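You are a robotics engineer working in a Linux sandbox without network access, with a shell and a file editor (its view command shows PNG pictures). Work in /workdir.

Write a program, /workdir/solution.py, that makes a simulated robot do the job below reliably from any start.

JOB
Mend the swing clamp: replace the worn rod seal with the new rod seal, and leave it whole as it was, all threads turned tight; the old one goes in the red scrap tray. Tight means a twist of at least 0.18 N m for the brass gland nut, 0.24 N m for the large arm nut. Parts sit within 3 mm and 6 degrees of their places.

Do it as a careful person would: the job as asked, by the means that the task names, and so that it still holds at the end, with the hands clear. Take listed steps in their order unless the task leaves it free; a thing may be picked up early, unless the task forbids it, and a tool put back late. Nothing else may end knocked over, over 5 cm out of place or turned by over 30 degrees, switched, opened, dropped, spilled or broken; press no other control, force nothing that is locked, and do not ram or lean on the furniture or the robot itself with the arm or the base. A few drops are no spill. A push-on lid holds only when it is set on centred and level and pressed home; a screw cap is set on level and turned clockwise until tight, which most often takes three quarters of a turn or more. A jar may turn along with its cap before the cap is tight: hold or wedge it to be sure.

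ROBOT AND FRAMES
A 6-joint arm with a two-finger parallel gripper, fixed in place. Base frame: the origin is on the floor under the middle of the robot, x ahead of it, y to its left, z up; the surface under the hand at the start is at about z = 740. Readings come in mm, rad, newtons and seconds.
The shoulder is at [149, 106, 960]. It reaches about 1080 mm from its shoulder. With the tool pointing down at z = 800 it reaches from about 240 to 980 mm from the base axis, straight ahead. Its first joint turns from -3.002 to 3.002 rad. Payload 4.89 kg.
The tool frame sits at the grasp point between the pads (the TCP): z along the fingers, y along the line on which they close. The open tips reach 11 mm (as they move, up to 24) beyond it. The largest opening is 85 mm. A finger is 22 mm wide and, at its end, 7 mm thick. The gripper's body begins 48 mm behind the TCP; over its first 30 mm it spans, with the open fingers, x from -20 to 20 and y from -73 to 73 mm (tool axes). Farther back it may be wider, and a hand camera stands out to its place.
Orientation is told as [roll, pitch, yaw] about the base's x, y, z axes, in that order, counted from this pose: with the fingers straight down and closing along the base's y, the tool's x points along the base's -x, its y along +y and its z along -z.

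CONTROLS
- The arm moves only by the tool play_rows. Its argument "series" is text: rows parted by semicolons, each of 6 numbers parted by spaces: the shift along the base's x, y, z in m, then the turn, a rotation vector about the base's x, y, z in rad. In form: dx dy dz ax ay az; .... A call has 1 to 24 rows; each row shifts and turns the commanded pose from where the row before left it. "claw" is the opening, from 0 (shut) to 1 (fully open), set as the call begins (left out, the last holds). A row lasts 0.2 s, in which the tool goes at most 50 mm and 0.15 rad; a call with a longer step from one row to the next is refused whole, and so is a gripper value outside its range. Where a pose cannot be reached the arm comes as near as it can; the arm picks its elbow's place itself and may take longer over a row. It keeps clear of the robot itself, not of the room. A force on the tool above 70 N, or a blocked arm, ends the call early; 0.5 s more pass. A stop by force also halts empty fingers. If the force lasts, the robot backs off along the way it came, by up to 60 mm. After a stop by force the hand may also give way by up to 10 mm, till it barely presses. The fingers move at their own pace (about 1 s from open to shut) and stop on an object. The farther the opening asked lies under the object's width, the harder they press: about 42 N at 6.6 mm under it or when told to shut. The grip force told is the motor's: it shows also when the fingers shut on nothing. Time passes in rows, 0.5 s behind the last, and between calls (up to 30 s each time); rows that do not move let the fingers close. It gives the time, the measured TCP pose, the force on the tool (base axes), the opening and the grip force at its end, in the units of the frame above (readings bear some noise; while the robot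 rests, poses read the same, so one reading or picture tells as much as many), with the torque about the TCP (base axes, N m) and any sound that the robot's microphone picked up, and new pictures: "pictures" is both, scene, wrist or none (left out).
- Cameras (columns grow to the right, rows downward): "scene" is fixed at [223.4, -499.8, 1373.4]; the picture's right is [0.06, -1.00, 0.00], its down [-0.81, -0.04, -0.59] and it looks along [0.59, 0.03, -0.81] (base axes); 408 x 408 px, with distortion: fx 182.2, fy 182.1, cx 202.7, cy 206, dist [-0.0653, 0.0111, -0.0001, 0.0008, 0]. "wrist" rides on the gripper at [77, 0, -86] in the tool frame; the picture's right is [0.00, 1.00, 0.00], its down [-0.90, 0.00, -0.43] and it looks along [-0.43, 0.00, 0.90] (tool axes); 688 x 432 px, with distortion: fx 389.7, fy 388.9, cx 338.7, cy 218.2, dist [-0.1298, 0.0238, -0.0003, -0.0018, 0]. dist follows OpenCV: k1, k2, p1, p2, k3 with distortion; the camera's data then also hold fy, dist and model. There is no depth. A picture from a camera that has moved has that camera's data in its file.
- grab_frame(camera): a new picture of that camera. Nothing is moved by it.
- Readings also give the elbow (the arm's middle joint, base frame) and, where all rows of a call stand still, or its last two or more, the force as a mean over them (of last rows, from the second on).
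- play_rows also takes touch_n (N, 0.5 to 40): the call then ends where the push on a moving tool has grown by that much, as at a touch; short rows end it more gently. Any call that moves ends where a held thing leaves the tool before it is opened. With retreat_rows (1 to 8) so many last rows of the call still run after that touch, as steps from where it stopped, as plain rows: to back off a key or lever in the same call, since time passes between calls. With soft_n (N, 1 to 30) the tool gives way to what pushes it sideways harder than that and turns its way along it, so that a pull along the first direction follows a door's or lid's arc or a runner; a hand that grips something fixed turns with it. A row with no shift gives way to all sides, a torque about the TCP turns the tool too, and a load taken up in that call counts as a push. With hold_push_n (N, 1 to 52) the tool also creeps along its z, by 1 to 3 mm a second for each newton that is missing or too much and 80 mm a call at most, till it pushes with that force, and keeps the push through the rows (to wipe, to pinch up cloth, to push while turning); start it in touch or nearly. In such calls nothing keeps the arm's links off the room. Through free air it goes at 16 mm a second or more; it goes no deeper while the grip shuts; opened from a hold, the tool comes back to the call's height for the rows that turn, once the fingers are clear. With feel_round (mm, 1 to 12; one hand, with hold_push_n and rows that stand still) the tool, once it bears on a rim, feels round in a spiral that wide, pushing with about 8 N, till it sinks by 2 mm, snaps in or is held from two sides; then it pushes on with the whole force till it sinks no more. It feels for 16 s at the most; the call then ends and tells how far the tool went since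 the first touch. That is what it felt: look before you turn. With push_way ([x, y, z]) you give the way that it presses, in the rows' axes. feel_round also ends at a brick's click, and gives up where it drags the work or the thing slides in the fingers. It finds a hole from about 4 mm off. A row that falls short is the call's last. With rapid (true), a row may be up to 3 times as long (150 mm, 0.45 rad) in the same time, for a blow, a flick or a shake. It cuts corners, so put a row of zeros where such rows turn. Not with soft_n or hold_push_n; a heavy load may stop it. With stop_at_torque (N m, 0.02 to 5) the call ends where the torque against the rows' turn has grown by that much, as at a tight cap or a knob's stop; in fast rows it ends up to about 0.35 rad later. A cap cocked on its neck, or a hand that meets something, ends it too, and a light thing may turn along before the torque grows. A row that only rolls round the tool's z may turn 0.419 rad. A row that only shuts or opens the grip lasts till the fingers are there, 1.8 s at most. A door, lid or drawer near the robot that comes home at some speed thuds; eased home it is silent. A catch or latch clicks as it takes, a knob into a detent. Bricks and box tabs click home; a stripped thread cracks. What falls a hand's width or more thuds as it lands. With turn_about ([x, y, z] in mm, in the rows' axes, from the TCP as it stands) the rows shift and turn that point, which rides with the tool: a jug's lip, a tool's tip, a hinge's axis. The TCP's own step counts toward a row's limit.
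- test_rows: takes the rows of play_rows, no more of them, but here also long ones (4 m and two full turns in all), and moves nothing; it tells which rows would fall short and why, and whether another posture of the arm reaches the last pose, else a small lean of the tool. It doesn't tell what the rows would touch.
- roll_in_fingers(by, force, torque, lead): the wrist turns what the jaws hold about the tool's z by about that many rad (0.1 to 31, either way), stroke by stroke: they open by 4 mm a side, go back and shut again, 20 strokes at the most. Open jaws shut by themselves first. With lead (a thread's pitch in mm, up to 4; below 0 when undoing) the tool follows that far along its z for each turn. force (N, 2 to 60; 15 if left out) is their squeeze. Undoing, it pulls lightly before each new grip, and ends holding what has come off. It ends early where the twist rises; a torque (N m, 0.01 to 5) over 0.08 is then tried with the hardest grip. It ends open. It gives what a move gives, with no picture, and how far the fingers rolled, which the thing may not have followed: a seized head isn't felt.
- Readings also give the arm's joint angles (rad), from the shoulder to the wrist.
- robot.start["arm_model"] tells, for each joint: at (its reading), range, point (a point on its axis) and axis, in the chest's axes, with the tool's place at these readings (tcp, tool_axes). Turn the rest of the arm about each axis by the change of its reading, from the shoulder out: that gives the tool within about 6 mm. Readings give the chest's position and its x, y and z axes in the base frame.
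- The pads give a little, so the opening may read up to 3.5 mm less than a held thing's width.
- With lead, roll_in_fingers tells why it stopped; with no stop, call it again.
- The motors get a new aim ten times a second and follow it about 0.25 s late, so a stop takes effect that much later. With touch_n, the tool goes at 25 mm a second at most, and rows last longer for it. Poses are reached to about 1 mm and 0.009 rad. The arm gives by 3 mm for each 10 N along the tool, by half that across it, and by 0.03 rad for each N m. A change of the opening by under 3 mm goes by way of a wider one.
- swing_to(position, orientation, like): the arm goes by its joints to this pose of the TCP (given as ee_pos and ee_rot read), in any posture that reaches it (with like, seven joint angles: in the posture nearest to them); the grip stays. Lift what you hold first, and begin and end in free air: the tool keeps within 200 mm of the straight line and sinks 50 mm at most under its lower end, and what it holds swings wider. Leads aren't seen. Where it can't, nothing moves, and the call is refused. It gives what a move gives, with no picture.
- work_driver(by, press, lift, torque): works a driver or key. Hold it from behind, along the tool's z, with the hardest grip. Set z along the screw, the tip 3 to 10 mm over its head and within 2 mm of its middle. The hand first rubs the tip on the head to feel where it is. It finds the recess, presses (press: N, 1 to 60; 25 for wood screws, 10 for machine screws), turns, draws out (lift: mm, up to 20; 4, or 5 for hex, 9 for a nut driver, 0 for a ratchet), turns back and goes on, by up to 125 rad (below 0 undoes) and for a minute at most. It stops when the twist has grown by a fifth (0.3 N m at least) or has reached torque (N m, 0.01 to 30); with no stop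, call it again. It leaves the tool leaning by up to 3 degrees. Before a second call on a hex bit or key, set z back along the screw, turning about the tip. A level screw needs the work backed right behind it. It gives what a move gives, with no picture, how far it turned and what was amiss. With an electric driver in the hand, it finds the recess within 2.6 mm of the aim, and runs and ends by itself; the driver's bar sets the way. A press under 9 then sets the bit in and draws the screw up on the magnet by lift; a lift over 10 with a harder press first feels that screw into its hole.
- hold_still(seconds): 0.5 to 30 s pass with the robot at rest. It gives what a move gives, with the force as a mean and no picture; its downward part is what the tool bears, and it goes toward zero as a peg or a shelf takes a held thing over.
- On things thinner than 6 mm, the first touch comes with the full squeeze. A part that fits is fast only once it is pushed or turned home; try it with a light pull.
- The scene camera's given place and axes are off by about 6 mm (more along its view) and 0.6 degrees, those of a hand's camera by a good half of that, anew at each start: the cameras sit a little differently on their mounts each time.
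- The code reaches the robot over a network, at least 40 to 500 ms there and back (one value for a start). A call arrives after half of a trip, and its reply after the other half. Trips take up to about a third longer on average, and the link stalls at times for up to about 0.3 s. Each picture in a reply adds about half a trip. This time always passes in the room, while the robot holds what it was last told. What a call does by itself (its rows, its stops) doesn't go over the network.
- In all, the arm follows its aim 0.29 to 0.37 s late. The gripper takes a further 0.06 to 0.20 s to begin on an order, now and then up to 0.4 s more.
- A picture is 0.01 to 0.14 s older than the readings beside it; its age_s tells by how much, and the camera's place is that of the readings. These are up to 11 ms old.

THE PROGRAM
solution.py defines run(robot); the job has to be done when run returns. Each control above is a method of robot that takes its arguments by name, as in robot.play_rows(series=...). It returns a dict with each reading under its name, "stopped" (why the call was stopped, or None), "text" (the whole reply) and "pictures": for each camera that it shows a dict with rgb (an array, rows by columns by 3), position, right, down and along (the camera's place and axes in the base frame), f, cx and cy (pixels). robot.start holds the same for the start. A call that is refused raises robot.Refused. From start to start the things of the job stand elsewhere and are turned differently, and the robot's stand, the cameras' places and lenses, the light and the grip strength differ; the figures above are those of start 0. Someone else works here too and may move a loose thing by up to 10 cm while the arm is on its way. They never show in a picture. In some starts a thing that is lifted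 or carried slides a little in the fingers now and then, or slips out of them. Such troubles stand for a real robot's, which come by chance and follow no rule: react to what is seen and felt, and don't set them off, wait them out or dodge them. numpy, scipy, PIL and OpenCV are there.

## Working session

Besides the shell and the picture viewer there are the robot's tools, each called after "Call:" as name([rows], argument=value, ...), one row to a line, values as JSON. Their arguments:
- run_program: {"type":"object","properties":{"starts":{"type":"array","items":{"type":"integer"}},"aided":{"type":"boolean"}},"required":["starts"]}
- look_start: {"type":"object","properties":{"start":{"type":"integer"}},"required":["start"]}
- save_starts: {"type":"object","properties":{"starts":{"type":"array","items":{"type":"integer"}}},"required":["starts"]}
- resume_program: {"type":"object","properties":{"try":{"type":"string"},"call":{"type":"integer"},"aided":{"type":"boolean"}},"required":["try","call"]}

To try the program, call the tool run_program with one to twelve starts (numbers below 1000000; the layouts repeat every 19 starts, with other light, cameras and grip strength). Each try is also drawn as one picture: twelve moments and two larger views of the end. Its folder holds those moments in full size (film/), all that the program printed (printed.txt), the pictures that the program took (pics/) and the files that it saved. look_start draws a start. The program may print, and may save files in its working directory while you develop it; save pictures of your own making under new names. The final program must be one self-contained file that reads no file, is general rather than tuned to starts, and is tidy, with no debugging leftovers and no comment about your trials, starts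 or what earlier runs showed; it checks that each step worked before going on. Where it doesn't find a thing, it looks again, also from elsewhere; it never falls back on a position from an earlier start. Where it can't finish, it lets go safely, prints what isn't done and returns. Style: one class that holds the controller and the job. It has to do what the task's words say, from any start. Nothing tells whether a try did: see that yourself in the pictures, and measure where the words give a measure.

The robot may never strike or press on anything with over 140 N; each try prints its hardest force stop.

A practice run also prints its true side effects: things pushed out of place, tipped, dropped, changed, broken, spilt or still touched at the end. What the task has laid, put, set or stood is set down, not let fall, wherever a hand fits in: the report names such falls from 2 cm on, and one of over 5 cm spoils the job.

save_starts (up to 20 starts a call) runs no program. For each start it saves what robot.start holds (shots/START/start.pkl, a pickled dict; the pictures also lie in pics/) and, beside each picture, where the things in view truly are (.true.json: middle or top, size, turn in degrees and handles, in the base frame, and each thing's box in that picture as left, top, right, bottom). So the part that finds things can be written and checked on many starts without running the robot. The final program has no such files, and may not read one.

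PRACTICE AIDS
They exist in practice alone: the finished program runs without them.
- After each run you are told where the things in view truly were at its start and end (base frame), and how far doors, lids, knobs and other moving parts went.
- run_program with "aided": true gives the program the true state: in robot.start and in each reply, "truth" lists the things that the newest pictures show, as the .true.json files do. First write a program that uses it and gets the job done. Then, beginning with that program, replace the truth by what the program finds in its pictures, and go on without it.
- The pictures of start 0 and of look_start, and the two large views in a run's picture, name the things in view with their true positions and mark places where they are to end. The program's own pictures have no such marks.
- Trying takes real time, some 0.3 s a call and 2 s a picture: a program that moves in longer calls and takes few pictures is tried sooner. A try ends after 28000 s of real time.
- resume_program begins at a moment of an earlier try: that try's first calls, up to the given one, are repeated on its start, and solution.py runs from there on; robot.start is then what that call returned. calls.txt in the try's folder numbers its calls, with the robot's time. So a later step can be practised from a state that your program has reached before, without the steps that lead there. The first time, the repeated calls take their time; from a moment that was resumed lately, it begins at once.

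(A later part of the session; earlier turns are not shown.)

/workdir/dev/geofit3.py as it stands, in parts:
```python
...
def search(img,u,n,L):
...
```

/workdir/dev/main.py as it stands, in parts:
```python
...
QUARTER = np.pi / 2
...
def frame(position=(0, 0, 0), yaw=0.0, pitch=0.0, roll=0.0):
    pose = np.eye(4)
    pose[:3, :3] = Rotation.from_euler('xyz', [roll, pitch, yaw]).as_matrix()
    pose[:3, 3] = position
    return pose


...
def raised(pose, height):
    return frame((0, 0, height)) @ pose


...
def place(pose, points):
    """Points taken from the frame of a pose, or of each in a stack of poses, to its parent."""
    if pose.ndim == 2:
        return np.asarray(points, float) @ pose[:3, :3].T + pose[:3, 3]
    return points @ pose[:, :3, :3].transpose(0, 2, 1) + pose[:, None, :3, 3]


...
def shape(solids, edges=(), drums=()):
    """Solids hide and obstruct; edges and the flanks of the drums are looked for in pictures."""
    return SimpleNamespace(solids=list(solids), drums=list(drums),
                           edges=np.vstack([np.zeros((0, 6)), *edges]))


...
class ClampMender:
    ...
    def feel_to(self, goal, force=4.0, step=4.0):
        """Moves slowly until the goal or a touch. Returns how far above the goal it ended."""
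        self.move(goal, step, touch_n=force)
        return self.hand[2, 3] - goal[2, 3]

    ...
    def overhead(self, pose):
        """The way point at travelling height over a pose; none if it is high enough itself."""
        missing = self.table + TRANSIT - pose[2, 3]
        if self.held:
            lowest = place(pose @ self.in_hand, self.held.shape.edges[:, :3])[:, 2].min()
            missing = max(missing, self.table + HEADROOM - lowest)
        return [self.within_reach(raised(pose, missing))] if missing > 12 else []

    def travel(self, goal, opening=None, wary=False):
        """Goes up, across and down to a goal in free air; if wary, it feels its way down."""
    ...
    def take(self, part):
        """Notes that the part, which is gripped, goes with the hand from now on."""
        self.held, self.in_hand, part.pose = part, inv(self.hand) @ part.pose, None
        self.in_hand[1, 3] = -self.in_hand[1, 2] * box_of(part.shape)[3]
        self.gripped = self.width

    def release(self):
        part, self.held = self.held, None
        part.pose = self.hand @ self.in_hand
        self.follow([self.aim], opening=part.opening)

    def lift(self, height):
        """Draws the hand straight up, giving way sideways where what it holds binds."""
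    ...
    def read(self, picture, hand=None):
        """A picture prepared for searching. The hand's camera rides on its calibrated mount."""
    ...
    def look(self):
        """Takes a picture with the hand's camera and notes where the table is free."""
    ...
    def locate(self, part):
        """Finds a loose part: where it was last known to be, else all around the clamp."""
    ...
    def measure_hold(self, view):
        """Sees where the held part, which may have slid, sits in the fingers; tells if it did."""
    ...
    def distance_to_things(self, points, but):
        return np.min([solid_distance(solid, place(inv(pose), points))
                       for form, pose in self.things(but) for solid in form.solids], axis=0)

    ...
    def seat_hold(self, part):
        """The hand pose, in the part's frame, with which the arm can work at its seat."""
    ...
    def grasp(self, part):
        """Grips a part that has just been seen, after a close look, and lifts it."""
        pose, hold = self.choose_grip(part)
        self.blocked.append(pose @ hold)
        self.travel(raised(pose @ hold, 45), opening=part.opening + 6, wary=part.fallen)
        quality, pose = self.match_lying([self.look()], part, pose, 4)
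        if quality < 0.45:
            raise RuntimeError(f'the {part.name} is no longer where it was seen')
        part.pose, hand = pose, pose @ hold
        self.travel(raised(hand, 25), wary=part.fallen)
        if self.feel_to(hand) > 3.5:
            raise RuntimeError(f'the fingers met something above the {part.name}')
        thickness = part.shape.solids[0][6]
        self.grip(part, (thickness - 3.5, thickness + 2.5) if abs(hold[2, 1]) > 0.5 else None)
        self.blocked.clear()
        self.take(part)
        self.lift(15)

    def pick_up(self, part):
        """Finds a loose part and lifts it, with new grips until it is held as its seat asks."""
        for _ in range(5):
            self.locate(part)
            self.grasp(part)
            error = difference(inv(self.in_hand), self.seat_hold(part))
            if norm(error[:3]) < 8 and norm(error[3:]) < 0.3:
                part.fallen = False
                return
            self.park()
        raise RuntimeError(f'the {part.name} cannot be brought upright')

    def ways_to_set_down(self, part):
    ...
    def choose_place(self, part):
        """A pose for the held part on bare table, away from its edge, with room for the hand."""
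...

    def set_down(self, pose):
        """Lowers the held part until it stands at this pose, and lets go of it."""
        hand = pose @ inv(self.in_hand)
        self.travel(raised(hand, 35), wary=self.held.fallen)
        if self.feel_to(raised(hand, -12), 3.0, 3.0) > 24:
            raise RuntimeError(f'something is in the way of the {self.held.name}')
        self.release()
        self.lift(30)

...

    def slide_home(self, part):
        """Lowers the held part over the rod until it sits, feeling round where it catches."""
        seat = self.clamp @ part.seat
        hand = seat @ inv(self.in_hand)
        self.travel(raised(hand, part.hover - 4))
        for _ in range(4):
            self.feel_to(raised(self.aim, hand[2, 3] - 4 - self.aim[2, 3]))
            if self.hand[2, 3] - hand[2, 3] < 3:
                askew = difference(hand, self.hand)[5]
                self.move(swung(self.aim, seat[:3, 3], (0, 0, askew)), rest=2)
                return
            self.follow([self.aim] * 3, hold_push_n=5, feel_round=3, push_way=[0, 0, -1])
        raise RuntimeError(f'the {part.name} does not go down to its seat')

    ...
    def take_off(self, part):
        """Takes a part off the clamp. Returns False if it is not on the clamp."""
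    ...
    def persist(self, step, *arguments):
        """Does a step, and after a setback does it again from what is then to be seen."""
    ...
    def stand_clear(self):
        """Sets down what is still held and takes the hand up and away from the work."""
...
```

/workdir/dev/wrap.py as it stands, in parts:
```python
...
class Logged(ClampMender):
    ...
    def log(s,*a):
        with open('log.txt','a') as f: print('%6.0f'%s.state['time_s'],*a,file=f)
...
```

View /workdir/pics/m.png

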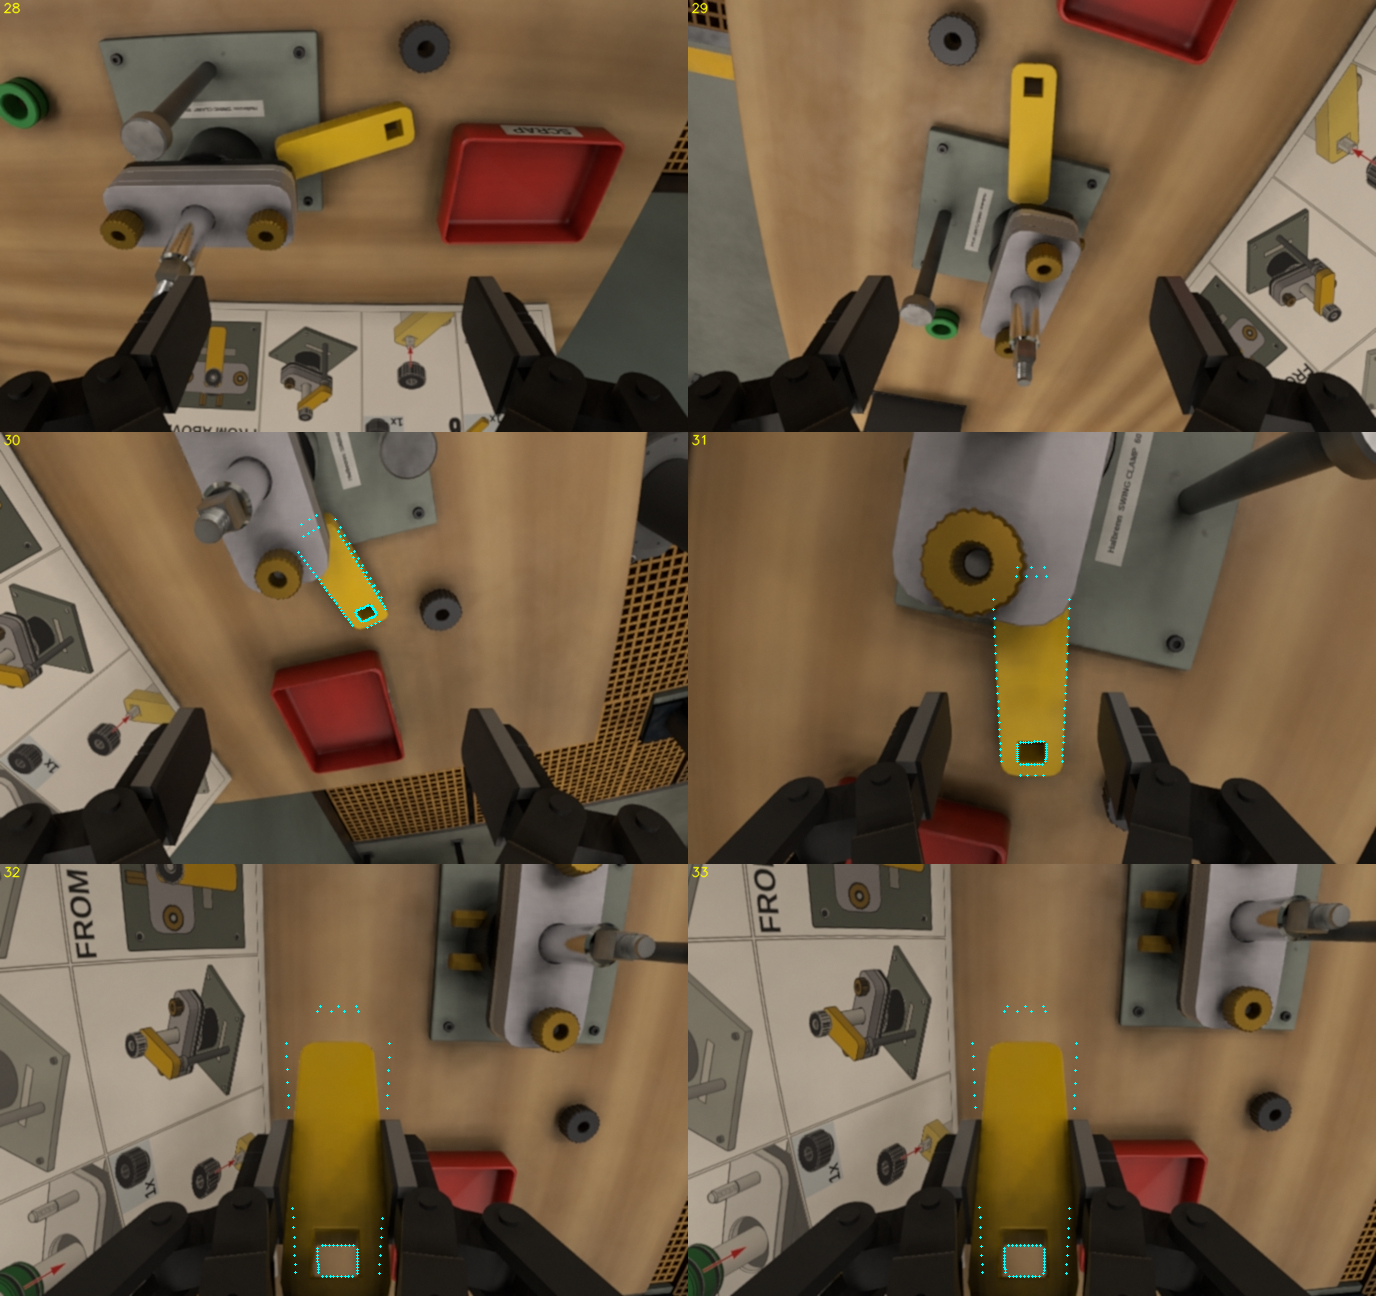

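```bash
cd /workdir; python3 - <<'EOF'
s=open('dev/main.py').read()
s=s.replace('''        self.take(part)
        self.lift(15)

''','''        self.take(part)
        self.lift(15)
        self.draw_out(part)

    def draw_out(self, part):
        """Takes the held part sideways from under the clamp, until the way up is free."""
        points = place(self.hand @ self.in_hand, part.shape.edges[:, :3])
        column = np.vstack([points + (0, 0, z) for z in range(0, 150, 10)])
        away = (self.hand - self.clamp)[:3, 3] * [1, 1, 0]
        shifts = np.outer(range(0, 65, 5), away / norm(away))
        gaps = [min(4, self.distance_to_things(column + shift, part).min()) for shift in shifts]
        if np.argmax(gaps):
            self.feel_to(frame(shifts[np.argmax(gaps)]) @ self.aim, 8)

''')
old=s[s.index('    def set_down('):s.index('    def slide_home(')]
new='''    def set_down(self, pose, swung_round=False):
        """Lowers the held part until it stands at this pose, and lets go of it.

        One that may have swung round in the fingers is let go where it first touches.
        """
        hand = pose @ inv(self.in_hand)
        self.held.fallen |= swung_round
        self.travel(raised(hand, 105 if swung_round else 35), wary=self.held.fallen)
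        if self.feel_to(raised(hand, -12), 3.0, 3.0) > 24 and not swung_round:
            raise RuntimeError(f'something is in the way of the {self.held.name}')
        self.release()
        self.lift(30)

    def park(self):
        """Sets the held part down on the table, after a look that the place is still free."""
        pose = self.choose_place(self.held)
        for _ in range(3):
            hand = pose @ inv(self.in_hand)
            self.travel(self.overhead(hand)[0])
            measured = self.measure_hold(self.look())
            seen, pose = pose, self.choose_place(self.held)
            if norm(pose[:3, 3] - seen[:3, 3]) < 40:
                break
        self.set_down(pose, not measured)

'''
s=s.replace(old,new)
open('dev/main.py','w').write(s)
EOF
awk 'length>100' dev/main.py; grep -h "slid" runs/03[3-7]*/log.txt runs/04*/log.txt | awk '{print $3,$4,$5,$6}' | sed -e 's/\[.*//' | sort | uniq -c;  grep "slid.*False" runs/03[3-7]*/log.txt runs/04*/log.txt
cat > dev/wrap_rare.py <<'EOF'


class Rare(Flipper):
    def draw_out(s,part):
        a=s.aim[:3,3]
        if s.clamp[0,3]>800 or s.clamp[1,3]<-250: super().draw_out(part)
        s.log('DRAWN',s.aim[:3,3]-a)
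    def mend(s):
        s.persist(s.find_clamp); s.persist(s.find_loose_things)
        s.persist(s.remove,s.arm_nut)
        part=s.arm; s.take_off(part); s.park(); s.locate(part)
        hold=s.seat_hold(part)@frame((14,0,0))
        s.holds_for=lambda p,pose:[hold]
        s.grasp(part); del s.holds_for
        # slide the pad end under the flange
        pose=s.clamp@frame((-14,-125,1.5),-QUARTER,0.23); hand=pose@inv(s.in_hand)
        out=frame(s.clamp[:3,:3]@[0,-40,0])
        s.travel(raised(out@hand,12)); s.feel_to(raised(hand,12),5); s.feel_to(raised(hand,-6),3); s.release(); s.lift(30)
        s.log('UNDER'); part.fallen=True
        try: s.persist(s.install,part); s.log('INSTALLED')
        except RuntimeError as e: s.log('test failed',e)
        s.stand_clear()
ATTEMPTS=4
Logged=Rare
EOF
cat dev/main.py dev/wrap.py dev/wrap_flip.py dev/wrap_rare.py > solution.py
```

```text
    132 brass gland nut True
      5 clamp arm False 
    128 clamp arm True 
     93 gland plate True 
     76 large arm nut True
     28 new rod seal True
runs/042_start14/log.txt:   491   slid clamp arm False [0. 0. 0. 0. 0. 0.]
runs/042_start14/log.txt:   514   slid clamp arm False [0. 0. 0. 0. 0. 0.]
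runs/042_start14/log.txt:   536   slid clamp arm False [0. 0. 0. 0. 0. 0.]
runs/042_start14/log.txt:   561   slid clamp arm False [0. 0. 0. 0. 0. 0.]
runs/042_start14/log.txt:   582   slid clamp arm False [0. 0. 0. 0. 0. 0.]
```

Call:
run_program(starts=[3,11,14,8], aided=true)

```text
start 3: the program ran to its end; ended at 315 s after 171 calls; force stops 0; side effects: none; picture: runs/043_start3/film.png
truly, at the start (base frame, mm): new rod seal middle [765.0, -367.0, 749.0], turned 164.0 degrees; gland plate middle [840.0, -170.0, 815.0], turned -90.0 degrees; clamp arm middle [805.0, -170.0, 871.0], turned -90.0 degrees; brass gland nut middle [840.0, -216.0, 833.0], turned -90.0 degrees; large arm nut middle [840.0, -170.0, 893.0], turned -90.0 degrees; scrap top [860.0, 70.0, 744.0], turned -90.0 degrees
truly, at the end (base frame, mm): new rod seal middle [765.0, -367.0, 749.0], turned 164.0 degrees; gland plate middle [840.0, -170.0, 815.0], turned -90.0 degrees; clamp arm middle [805.0, -170.0, 871.0], turned -90.0 degrees; brass gland nut middle [840.0, -124.0, 833.0], turned -90.0 degrees; brass gland nut middle [840.0, -216.0, 833.0], turned -90.0 degrees; large arm nut middle [755.0, -27.0, 750.0], turned 158.0 degrees; scrap top [860.0, 70.0, 744.0], turned -90.0 degrees; red scrap tray middle [860.0, 70.0, 755.0], turned -90.0 degrees; leaflet middle [1068.0, -145.0, 873.0], turned -86.0 degrees

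start 11: the program ran to its end; ended at 437 s after 228 calls; force stops 0; side effects: none; picture: runs/043_start11/film.png
truly, at the start (base frame, mm): new rod seal middle [777.0, -310.0, 749.0], turned 63.0 degrees; gland plate middle [740.0, -170.0, 815.0], turned -90.0 degrees; clamp arm middle [705.0, -170.0, 871.0], turned -90.0 degrees; brass gland nut middle [740.0, -124.0, 833.0], turned -90.0 degrees; brass gland nut middle [740.0, -216.0, 833.0], turned -90.0 degrees; large arm nut middle [740.0, -170.0, 893.0], turned -90.0 degrees; scrap top [760.0, 70.0, 744.0], turned -90.0 degrees; red scrap tray middle [760.0, 70.0, 755.0], turned -90.0 degrees
truly, at the end (base frame, mm): new rod seal middle [777.0, -310.0, 749.0], turned 63.0 degrees; gland plate middle [740.0, -170.0, 815.0], turned -90.0 degrees; clamp arm middle [667.0, -124.0, 765.0], turned 10.0 degrees; brass gland nut middle [740.0, -124.0, 833.0], turned -90.0 degrees; brass gland nut middle [740.0, -216.0, 833.0], turned -90.0 degrees; large arm nut middle [655.0, -27.0, 750.0], turned 158.0 degrees; scrap top [760.0, 70.0, 744.0], turned -90.0 degrees; red scrap tray middle [760.0, 70.0, 755.0], turned -90.0 degrees
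Setback: the clamp arm does not sit in its place.
Setback: the clamp arm is no longer where it was seen.
Setback: the clamp arm is no longer where it was seen.
Setback: the clamp arm is no longer where it was seen.

start 14: the program ran to its end; ended at 391 s after 174 calls; force stops 0; side effects: none; picture: runs/043_start14/film.png
truly, at the start (base frame, mm): new rod seal middle [685.0, -523.0, 749.0], turned -151.0 degrees; gland plate middle [740.0, -370.0, 815.0], turned -90.0 degrees; clamp arm middle [705.0, -370.0, 871.0], turned -90.0 degrees; scrap top [760.0, -130.0, 744.0], turned -90.0 degrees
truly, at the end (base frame, mm): new rod seal middle [685.0, -523.0, 749.0], turned -151.0 degrees; gland plate middle [740.0, -370.0, 815.0], turned -90.0 degrees; clamp arm middle [705.0, -370.0, 871.0], turned -90.0 degrees; brass gland nut middle [740.0, -324.0, 833.0], turned -90.0 degrees; brass gland nut middle [740.0, -416.0, 833.0], turned -90.0 degrees; large arm nut middle [656.0, -226.0, 750.0], turned 157.0 degrees; scrap top [760.0, -130.0, 744.0], turned -90.0 degrees; red scrap tray middle [760.0, -130.0, 755.0], turned -90.0 degrees

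start 8: the program ran to its end; ended at 467 s after 234 calls; force stops 0; side effects: none; picture: runs/043_start8/film.png
truly, at the start (base frame, mm): new rod seal middle [629.0, -424.0, 749.0], turned 5.0 degrees; gland plate middle [690.0, -220.0, 815.0], turned -90.0 degrees; clamp arm middle [655.0, -220.0, 871.0], turned -90.0 degrees; brass gland nut middle [690.0, -266.0, 833.0], turned -90.0 degrees; large arm nut middle [690.0, -220.0, 893.0], turned -90.0 degrees; scrap top [710.0, 20.0, 744.0], turned -90.0 degrees; yellow-ringed chuck middle [585.0, -605.0, 803.0], turned 0.0 degrees; blue-ringed chuck middle [585.0, -685.0, 803.0], turned 0.0 degrees; red-ringed chuck middle [665.0, -605.0, 803.0], turned -90.0 degrees; green-ringed chuck middle [665.0, -685.0, 803.0], turned -90.0 degrees
truly, at the end (base frame, mm): new rod seal middle [629.0, -424.0, 749.0], turned 5.0 degrees; gland plate middle [690.0, -220.0, 815.0], turned -90.0 degrees; clamp arm middle [653.0, -222.0, 799.0], turned -91.0 degrees; brass gland nut middle [690.0, -174.0, 833.0], turned -90.0 degrees; brass gland nut middle [690.0, -266.0, 833.0], turned -90.0 degrees; large arm nut middle [604.0, -76.0, 750.0], turned 158.0 degrees; scrap top [710.0, 20.0, 744.0], turned -90.0 degrees; red scrap tray middle [710.0, 20.0, 755.0], turned -90.0 degrees
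Setback: the clamp arm does not sit in its place.
Setback: there is no room to grip the clamp arm.
Setback: there is no room to grip the clamp arm.
Setback: there is no room to grip the clamp arm.
```

```bash
cd /workdir; for s in 3 14 11 8; do echo == $s; grep -v share runs/043_start$s/log.txt | sed -n '/UNDER/,$p' | grep -E "PRINT|STEP|SOUND|feel|DRAWN|INSTALLED|failed|FAILED|height_on|slid|PLACE|GRIP|SPOT|measure_hold" | cut -c1-180; done
```

```text
== 3
   228 STEP install clamp arm calls 87
   235   SPOT v17 clamp arm True (array([ 824.23, -263.25,  759.24]), array([-0.  , -0.22,  0.97])) [([825.0, -262.0, 755.0], -180.0, 13)]
   259   SPOT v18 new rod seal True (array([ 764.97, -366.44,  749.2 ]), array([0., 0., 1.])) [([765.0, -367.0, 749.0], 164.0, 0)]
   259   SPOT v18 clamp arm True (array([ 824.78, -263.13,  757.91]), array([-0.05, -0.23,  0.97])) [([825.0, -262.0, 755.0], -180.0, 13)]
   259   GRIP clamp arm [ 823.91 -266.97  774.45] [ 0.05  0.23 -1.56]
   293 DRAWN [ -4.18 -24.65   0.  ]
   300   fit v22 measure_hold ARM q0.87 [ 839.31 -169.53  914.68] [ 0.55  0.28 -0.22] clamp arm err [-0.66  0.57  1.35] yaw -90.0 tilt 2
   300   fit v22 measure_hold ARM q0.85 [ 839.42 -169.53  914.59] [ 0.55  0.16 -0.23] clamp arm err [-0.57  0.56  1.19] yaw -90.0 tilt 2
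   300   fit v22 measure_hold ARM q0.87 [ 839.31 -169.53  914.68] [ 0.55  0.28 -0.22] clamp arm err [-0.66  0.57  1.35] yaw -90.0 tilt 2
   300   slid clamp arm True [ 0.16  0.19 -0.48 -0.    0.17  0.  ]
   311   fit v23 height_on_seat ARM q0.98 [ 839.61 -169.95  867.57] [ 0.   -0.   -0.39] clamp arm err [-0.39  0.29  1.07] yaw -90.0 tilt 0
   311 INSTALLED
== 14
   284 STEP install clamp arm calls 90
   295   SPOT v17 clamp arm True (array([ 725.64, -444.71,  764.09]), array([-0.01,  0.01,  1.  ])) [([726.0, -464.0, 755.0], 179.0, 13)]
   322   SPOT v18 new rod seal True (array([ 685.31, -524.04,  748.63]), array([0., 0., 1.])) [([685.0, -523.0, 749.0], -151.0, 0)]
   322   SPOT v18 clamp arm True (array([ 726.19, -464.82,  757.69]), array([-0.06, -0.23,  0.97])) [([726.0, -464.0, 755.0], 179.0, 13)]
   322   GRIP clamp arm [ 725.13 -468.71  774.21] [ 0.06  0.23 -1.57]
   364 DRAWN [ -3.19 -19.74   0.  ]
   372   fit v22 measure_hold ARM q0.66 [ 740.14 -370.17  914.14] [ 0.33  0.21 -0.33] clamp arm err [0.16 0.01 0.77] yaw -90.0 tilt 2
   372   fit v22 measure_hold ARM q0.70 [ 740.51 -370.13  913.89] [ 0.33 -0.14 -0.33] clamp arm err [0.5  0.04 0.3 ] yaw -90.0 tilt 2
   372   fit v22 measure_hold ARM q0.69 [ 740.66 -370.12  913.78] [ 0.33 -0.26 -0.33] clamp arm err [0.64 0.06 0.12] yaw -90.0 tilt 2
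   372   slid clamp arm True [ 0.66  0.06 -0.56  0.   -0.05  0.  ]
   385   fit v23 height_on_seat ARM q0.94 [ 739.67 -370.14  866.83] [ 0.   -0.    0.36] clamp arm err [-0.33 -0.36  0.33] yaw -90.0 tilt 0
   385 INSTALLED
== 11
   239 STEP install clamp arm calls 82
   248   SPOT v17 clamp arm True (array([ 725.63, -264.08,  758.86]), array([ 0.  , -0.23,  0.97])) [([726.0, -263.0, 755.0], -180.0, 13)]
   270   SPOT v18 new rod seal True (array([ 776.86, -310.27,  748.68]), array([0., 0., 1.])) [([777.0, -310.0, 749.0], 63.0, 0)]
   270   SPOT v18 clamp arm True (array([ 726.12, -263.8 ,  758.02]), array([-0.04, -0.22,  0.97])) [([726.0, -263.0, 755.0], -180.0, 13)]
   270   GRIP clamp arm [ 725.4  -267.61  774.58] [ 0.05  0.23 -1.56]
   303 DRAWN [0. 0. 0.]
   310   fit v22 measure_hold ARM q0.31 [ 738.41 -170.13  914.76] [0.26 0.54 0.03] clamp arm err [-5.54  0.84  1.58] yaw -90.0 tilt 69
   310   fit v22 measure_hold ARM q0.30 [ 741.64 -169.88  918.01] [ 0.26 -1.55  0.02] clamp arm err [-2.47  1.09  3.56] yaw -90.0 tilt 69
   310   fit v22 measure_hold ARM q0.51 [ 734.12 -170.85  924.  ] [ 0.26 -3.63  0.  ] clamp arm err [-10.1    0.13   8.27] yaw -90.0 tilt 69
   310   slid clamp arm True [-4.37 -0.06  9.35 -0.   -3.63  0.  ]
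   323   fit v23 height_on_seat ARM q0.17 [ 739.84 -170.22  868.91] [ 0.   -0.   -1.47] gland pla err [-35.15   0.68  58.41] yaw -90.0 tilt 0
   323 PRINT Setback: the clamp arm does not sit in its place.
   326   fit v24 height_on_seat ARM q0.18 [ 739.95 -169.6   868.43] [ 0.   -0.   -3.65] gland pla err [-34.98   2.63  57.93] yaw -90.0 tilt 0
   328   fit v25 height_on_seat ARM q0.20 [ 739.76 -169.53  868.24] [ 0.   -0.    7.53] brass gla err [-34.94  41.88  39.74] yaw -90.0 tilt 0
   331   SPOT v26 clamp arm False None [([667.0, -124.0, 765.0], 10.0, 90)]
   336   SPOT v27 clamp arm False None [([667.0, -124.0, 765.0], 10.0, 90)]
   342   SPOT v28 clamp arm False None [([667.0, -124.0, 765.0], 10.0, 90)]
   351   SPOT v29 clamp arm True (array([653.32, -80.59, 752.57]), array([-0.01,  0.1 ,  0.99])) [([667.0, -124.0, 765.0], 10.0, 90)]
   351   GRIP clamp arm [653.07 -78.68 771.02] [ 0.   -0.1  -1.44]
   361 PRINT Setback: the clamp arm is no longer where it was seen.
   374   SPOT v31 clamp arm False None [([667.0, -124.0, 765.0], 10.0, 90)]
   378   SPOT v32 clamp arm False None [([667.0, -124.0, 765.0], 10.0, 90)]
   386   SPOT v33 clamp arm False None [([667.0, -124.0, 765.0], 10.0, 90)]
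   396   SPOT v34 clamp arm True (array([652.48, -90.22, 752.57]), array([-0.03,  0.1 ,  0.99])) [([667.0, -124.0, 765.0], 10.0, 90)]
   396   GRIP clamp arm [ 656.02 -104.38  781.29] [ 0.   -0.1  -1.33]
   408 PRINT Setback: the clamp arm is no longer where it was seen.
   419   SPOT v36 clamp arm True (array([ 668.71, -124.94,  752.57]), array([-0.05,  0.09,  0.99])) [([667.0, -124.0, 765.0], 10.0, 90)]
   419   GRIP clamp arm [652.74 -91.86 767.39] [ 0.   -0.1  -1.12]
   426 PRINT Setback: the clamp arm is no longer where it was seen.
   426 test failed 4 attempts failed
== 8
   254 STEP install clamp arm calls 93
   263   SPOT v17 clamp arm True (array([ 674.1 , -313.1 ,  759.18]), array([-0.  , -0.23,  0.97])) [([675.0, -312.0, 755.0], -180.0, 13)]
   284   SPOT v18 new rod seal True (array([ 628.74, -424.52,  748.81]), array([0., 0., 1.])) [([629.0, -424.0, 749.0], 5.0, 0)]
   284   SPOT v18 clamp arm True (array([ 674.79, -313.02,  757.46]), array([-0.03, -0.22,  0.97])) [([675.0, -312.0, 755.0], -180.0, 13)]
   284   GRIP clamp arm [ 674.25 -316.78  774.03] [ 0.03  0.22 -1.56]
   317 DRAWN [0. 0. 0.]
   326   fit v22 measure_hold ARM q0.38 [ 690.05 -219.23  915.9 ] [ 0.13 -0.53  0.54] clamp arm err [-5.99  0.43  0.08] yaw -90.0 tilt 62
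   326   fit v22 measure_hold ARM q0.41 [ 693.31 -219.43  919.42] [0.14 0.8  0.54] clamp arm err [-2.62  0.23  4.4 ] yaw -90.0 tilt 62
   326   fit v22 measure_hold ARM q0.58 [ 698.83 -219.12  920.95] [ 0.11 -5.77  0.53] clamp arm err [2.56 0.55 1.9 ] yaw -90.0 tilt 62
   326   slid clamp arm True [ 8.79  0.48  5.16  0.   -5.33 -0.  ]
   346 feel [8.8, 2.2, -4.5] None
   368 feel [6.4, -1.4, -37.5] None
   376   fit v23 height_on_seat ARM q0.24 [ 689.67 -220.74  869.05] [ 0.   -0.   -5.08] gland pla err [-35.19   2.35  58.55] yaw -90.0 tilt 0
   376 PRINT Setback: the clamp arm does not sit in its place.
   379   fit v24 height_on_seat ARM q0.24 [ 689.56 -220.71  867.92] [ 0.   -0.   -3.85] gland pla err [-35.36   1.64  57.42] yaw -90.0 tilt 0
   382   fit v25 height_on_seat ARM q0.26 [ 689.54 -220.72  868.02] [ 0.   -0.   -3.83] gland pla err [-35.38   1.62  57.52] yaw -90.0 tilt 0
   386   SPOT v26 clamp arm False None [([653.0, -222.0, 799.0], -91.0, 73)]
   392   SPOT v27 clamp arm False None [([653.0, -222.0, 799.0], -91.0, 73)]
   400   SPOT v28 clamp arm False None [([653.0, -222.0, 799.0], -91.0, 73)]
   410   SPOT v29 clamp arm True (array([ 657.29, -184.53,  752.69]), array([0.04, 0.09, 0.99])) [([653.0, -222.0, 799.0], -91.0, 73)]
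   410 PRINT Setback: there is no room to grip the clamp arm.
   419   SPOT v30 clamp arm False None [([653.0, -222.0, 799.0], -91.0, 73)]
   424   SPOT v31 clamp arm False None [([653.0, -222.0, 799.0], -91.0, 73)]
   432   SPOT v32 clamp arm False None [([653.0, -222.0, 799.0], -91.0, 73)]
   441   SPOT v33 clamp arm True (array([ 657.3 , -184.28,  752.7 ]), array([0.04, 0.09, 0.99])) [([653.0, -222.0, 799.0], -91.0, 73)]
   441 PRINT Setback: there is no room to grip the clamp arm.
   449   SPOT v34 clamp arm False None [([653.0, -222.0, 799.0], -91.0, 73)]
   454   SPOT v35 clamp arm False None [([653.0, -222.0, 799.0], -91.0, 73)]
   460   SPOT v36 clamp arm True (array([ 652.33, -263.08,  752.68]), array([ 0.02, -0.1 ,  0.99])) [([653.0, -222.0, 799.0], -91.0, 73)]
   460 PRINT Setback: there is no room to grip the clamp arm.
   460 test failed 4 attempts failed
```

```bash
cd /workdir; python3 - <<'EOF'
import glob,re,collections,numpy as np
D=collections.defaultdict(list)
for f in sorted(glob.glob('runs/03[0-9]*/log.txt')+glob.glob('runs/04*/log.txt')):
    q=[]
    for l in open(f):
        if 'measure_hold' in l: q.append((float(re.search(r' q([\d.]+)',l).group(1)),l))
        elif ' slid ' in l and q:
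            name=re.search(r'slid (.*) (True|False)',l); v=np.array(l.split('[')[1].split(']')[0].split(),float)
            D[name.group(1)].append((max(x[0] for x in q),round(np.linalg.norm(v[:3]),1),v[4],f[5:-8],q[-1][1].split()[-1])); q=[]
for k,v in D.items():
    v.sort(); print(k,len(v)); [print('   ',x) for x in v[:12]]
    print('  largest slides',sorted(v,key=lambda x:-x[1])[:6])
EOF
```

```text
large arm nut 88
    (0.57, np.float64(1.5), np.float64(-0.09), '042_start14', '0')
    (0.6, np.float64(0.6), np.float64(0.38), '042_start11', '0')
    (0.6, np.float64(0.9), np.float64(2.97), '037_start119', '58')
    (0.61, np.float64(2.7), np.float64(0.64), '037_start118', '0')
    (0.62, np.float64(1.6), np.float64(-0.16), '032_start4', '1')
    (0.62, np.float64(3.5), np.float64(0.07), '037_start115', '0')
    (0.62, np.float64(3.8), np.float64(-0.44), '042_start14', '0')
    (0.64, np.float64(0.8), np.float64(0.42), '037_start104', '0')
    (0.64, np.float64(1.2), np.float64(0.26), '037_start114', '0')
    (0.65, np.float64(0.7), np.float64(-0.01), '042_start8', '1')
    (0.66, np.float64(0.5), np.float64(0.2), '041_start126', '0')
    (0.66, np.float64(0.8), np.float64(-0.01), '043_start14', '0')
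  largest slides [(0.68, np.float64(4.1), np.float64(2.65), '042_start11', '0'), (0.62, np.float64(3.8), np.float64(-0.44), '042_start14', '0'), (0.66, np.float64(3.6), np.float64(-0.55), '042_start8', '0'), (0.62, np.float64(3.5), np.float64(0.07), '037_start115', '0'), (0.72, np.float64(3.4), np.float64(-0.37), '037_start117', '0'), (0.72, np.float64(3.4), np.float64(0.83), '036_start14', '0')]
clamp arm 148
    (0.35, np.float64(0.0), np.float64(0.0), '042_start14', '61')
    (0.36, np.float64(0.0), np.float64(0.0), '042_start14', '61')
    (0.37, np.float64(0.0), np.float64(0.0), '042_start14', '60')
    (0.38, np.float64(0.0), np.float64(0.0), '042_start14', '60')
    (0.39, np.float64(0.0), np.float64(0.0), '042_start14', '61')
    (0.51, np.float64(10.3), np.float64(-3.63), '043_start11', '69')
    (0.58, np.float64(10.2), np.float64(-5.33), '043_start8', '62')
    (0.66, np.float64(0.4), np.float64(-0.22), '036_start14', '6')
    (0.67, np.float64(0.6), np.float64(0.05), '037_start119', '0')
    (0.68, np.float64(0.5), np.float64(0.38), '037_start119', '5')
    (0.69, np.float64(0.5), np.float64(0.38), '037_start104', '0')
    (0.7, np.float64(0.9), np.float64(-0.05), '043_start14', '2')
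  largest slides [(0.51, np.float64(10.3), np.float64(-3.63), '043_start11', '69'), (0.58, np.float64(10.2), np.float64(-5.33), '043_start8', '62'), (0.8, np.float64(5.6), np.float64(-0.55), '037_start106', '1'), (0.73, np.float64(4.1), np.float64(0.14), '035_start11', '90'), (0.83, np.float64(3.5), np.float64(-1.67), '036_start3', '88'), (0.8, np.float64(3.3), np.float64(0.09), '037_start113', '1')]
brass gland nut 141
    (0.68, np.float64(3.0), np.float64(5.13), '037_start104', '59')
    (0.75, np.float64(9.8), np.float64(0.29), '033_start8', '0')
    (0.78, np.float64(2.5), np.float64(-0.86), '041_start123', '0')
    (0.78, np.float64(3.2), np.float64(-0.19), '037_start119', '0')
    (0.8, np.float64(0.6), np.float64(0.06), '033_start14', '0')
    (0.8, np.float64(2.5), np.float64(-0.64), '037_start116', '0')
    (0.8, np.float64(5.2), np.float64(-0.06), '037_start116', '0')
    (0.81, np.float64(1.0), np.float64(0.26), '036_start10', '7')
    (0.81, np.float64(1.4), np.float64(-0.55), '033_start14', '0')
    (0.82, np.float64(0.6), np.float64(0.09), '041_start124', '0')
    (0.82, np.float64(0.9), np.float64(-0.01), '041_start122', '0')
    (0.82, np.float64(2.7), np.float64(0.15), '041_start129', '0')
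  largest slides [(0.88, np.float64(9.9), np.float64(0.23), '031_start17', '0'), (0.75, np.float64(9.8), np.float64(0.29), '033_start8', '0'), (0.9, np.float64(5.5), np.float64(-0.6), '037_start106', '0'), (0.8, np.float64(5.2), np.float64(-0.06), '037_start116', '0'), (0.86, np.float64(4.9), np.float64(-0.03), '036_start14', '1'), (0.93, np.float64(4.4), np.float64(-0.18), '036_start14', '0')]
gland plate 96
    (0.53, np.float64(0.8), np.float64(-0.61), '031_start4', '12')
    (0.53, np.float64(3.8), np.float64(1.59), '035_start17', '90')
    (0.7, np.float64(0.6), np.float64(-0.12), '032_start17', '180')
    (0.7, np.float64(0.7), np.float64(0.13), '036_start14', '89')
    (0.72, np.float64(0.3), np.float64(-0.81), '035_start17', '90')
    (0.72, np.float64(3.3), np.float64(0.84), '035_start17', '90')
    (0.73, np.float64(0.1), np.float64(-0.19), '036_start14', '5')
    (0.73, np.float64(0.5), np.float64(0.0), '035_start17', '177')
    (0.76, np.float64(0.1), np.float64(-0.06), '036_start10', '90')
    (0.76, np.float64(3.1), np.float64(-0.11), '035_start17', '88')
    (0.77, np.float64(0.4), np.float64(-0.06), '035_start17', '90')
    (0.77, np.float64(2.6), np.float64(-0.45), '035_start17', '87')
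  largest slides [(0.53, np.float64(3.8), np.float64(1.59), '035_start17', '90'), (0.72, np.float64(3.3), np.float64(0.84), '035_start17', '90'), (0.93, np.float64(3.3), np.float64(2.86), '035_start17', '3'), (0.93, np.float64(3.3), np.float64(4.3), '041_start133', '5'), (0.76, np.float64(3.1), np.float64(-0.11), '035_start17', '88'), (0.86, np.float64(3.1), np.float64(3.7), '041_start128', '4')]
new rod seal 28
    (0.93, np.float64(0.1), np.float64(0.25), '037_start115', '0')
    (0.93, np.float64(0.2), np.float64(0.24), '037_start121', '0')
    (0.94, np.float64(0.5), np.float64(0.5), '037_start119', '0')
    (0.94, np.float64(0.9), np.float64(0.38), '037_start116', '0')
    (0.95, np.float64(0.2), np.float64(0.15), '041_start130', '0')
    (0.95, np.float64(0.4), np.float64(0.21), '041_start123', '0')
    (0.95, np.float64(0.5), np.float64(0.31), '037_start104', '0')
    (0.95, np.float64(0.6), np.float64(0.25), '037_start111', '0')
    (0.96, np.float64(0.2), np.float64(0.16), '033_start10', '0')
    (0.96, np.float64(0.2), np.float64(0.17), '041_start131', '0')
    (0.96, np.float64(0.5), np.float64(0.41), '041_start129', '0')
    (0.96, np.float64(0.6), np.float64(0.19), '041_start124', '0')
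  largest slides [(0.96, np.float64(2.5), np.float64(3.6), '037_start117', '4'), (0.97, np.float64(1.7), np.float64(2.64), '037_start106', '3'), (0.94, np.float64(0.9), np.float64(0.38), '037_start116', '0'), (0.96, np.float64(0.8), np.float64(0.17), '037_start114', '0'), (0.96, np.float64(0.7), np.float64(0.2), '033_start14', '0'), (0.96, np.float64(0.7), np.float64(0.23), '033_start20', '0')]
```

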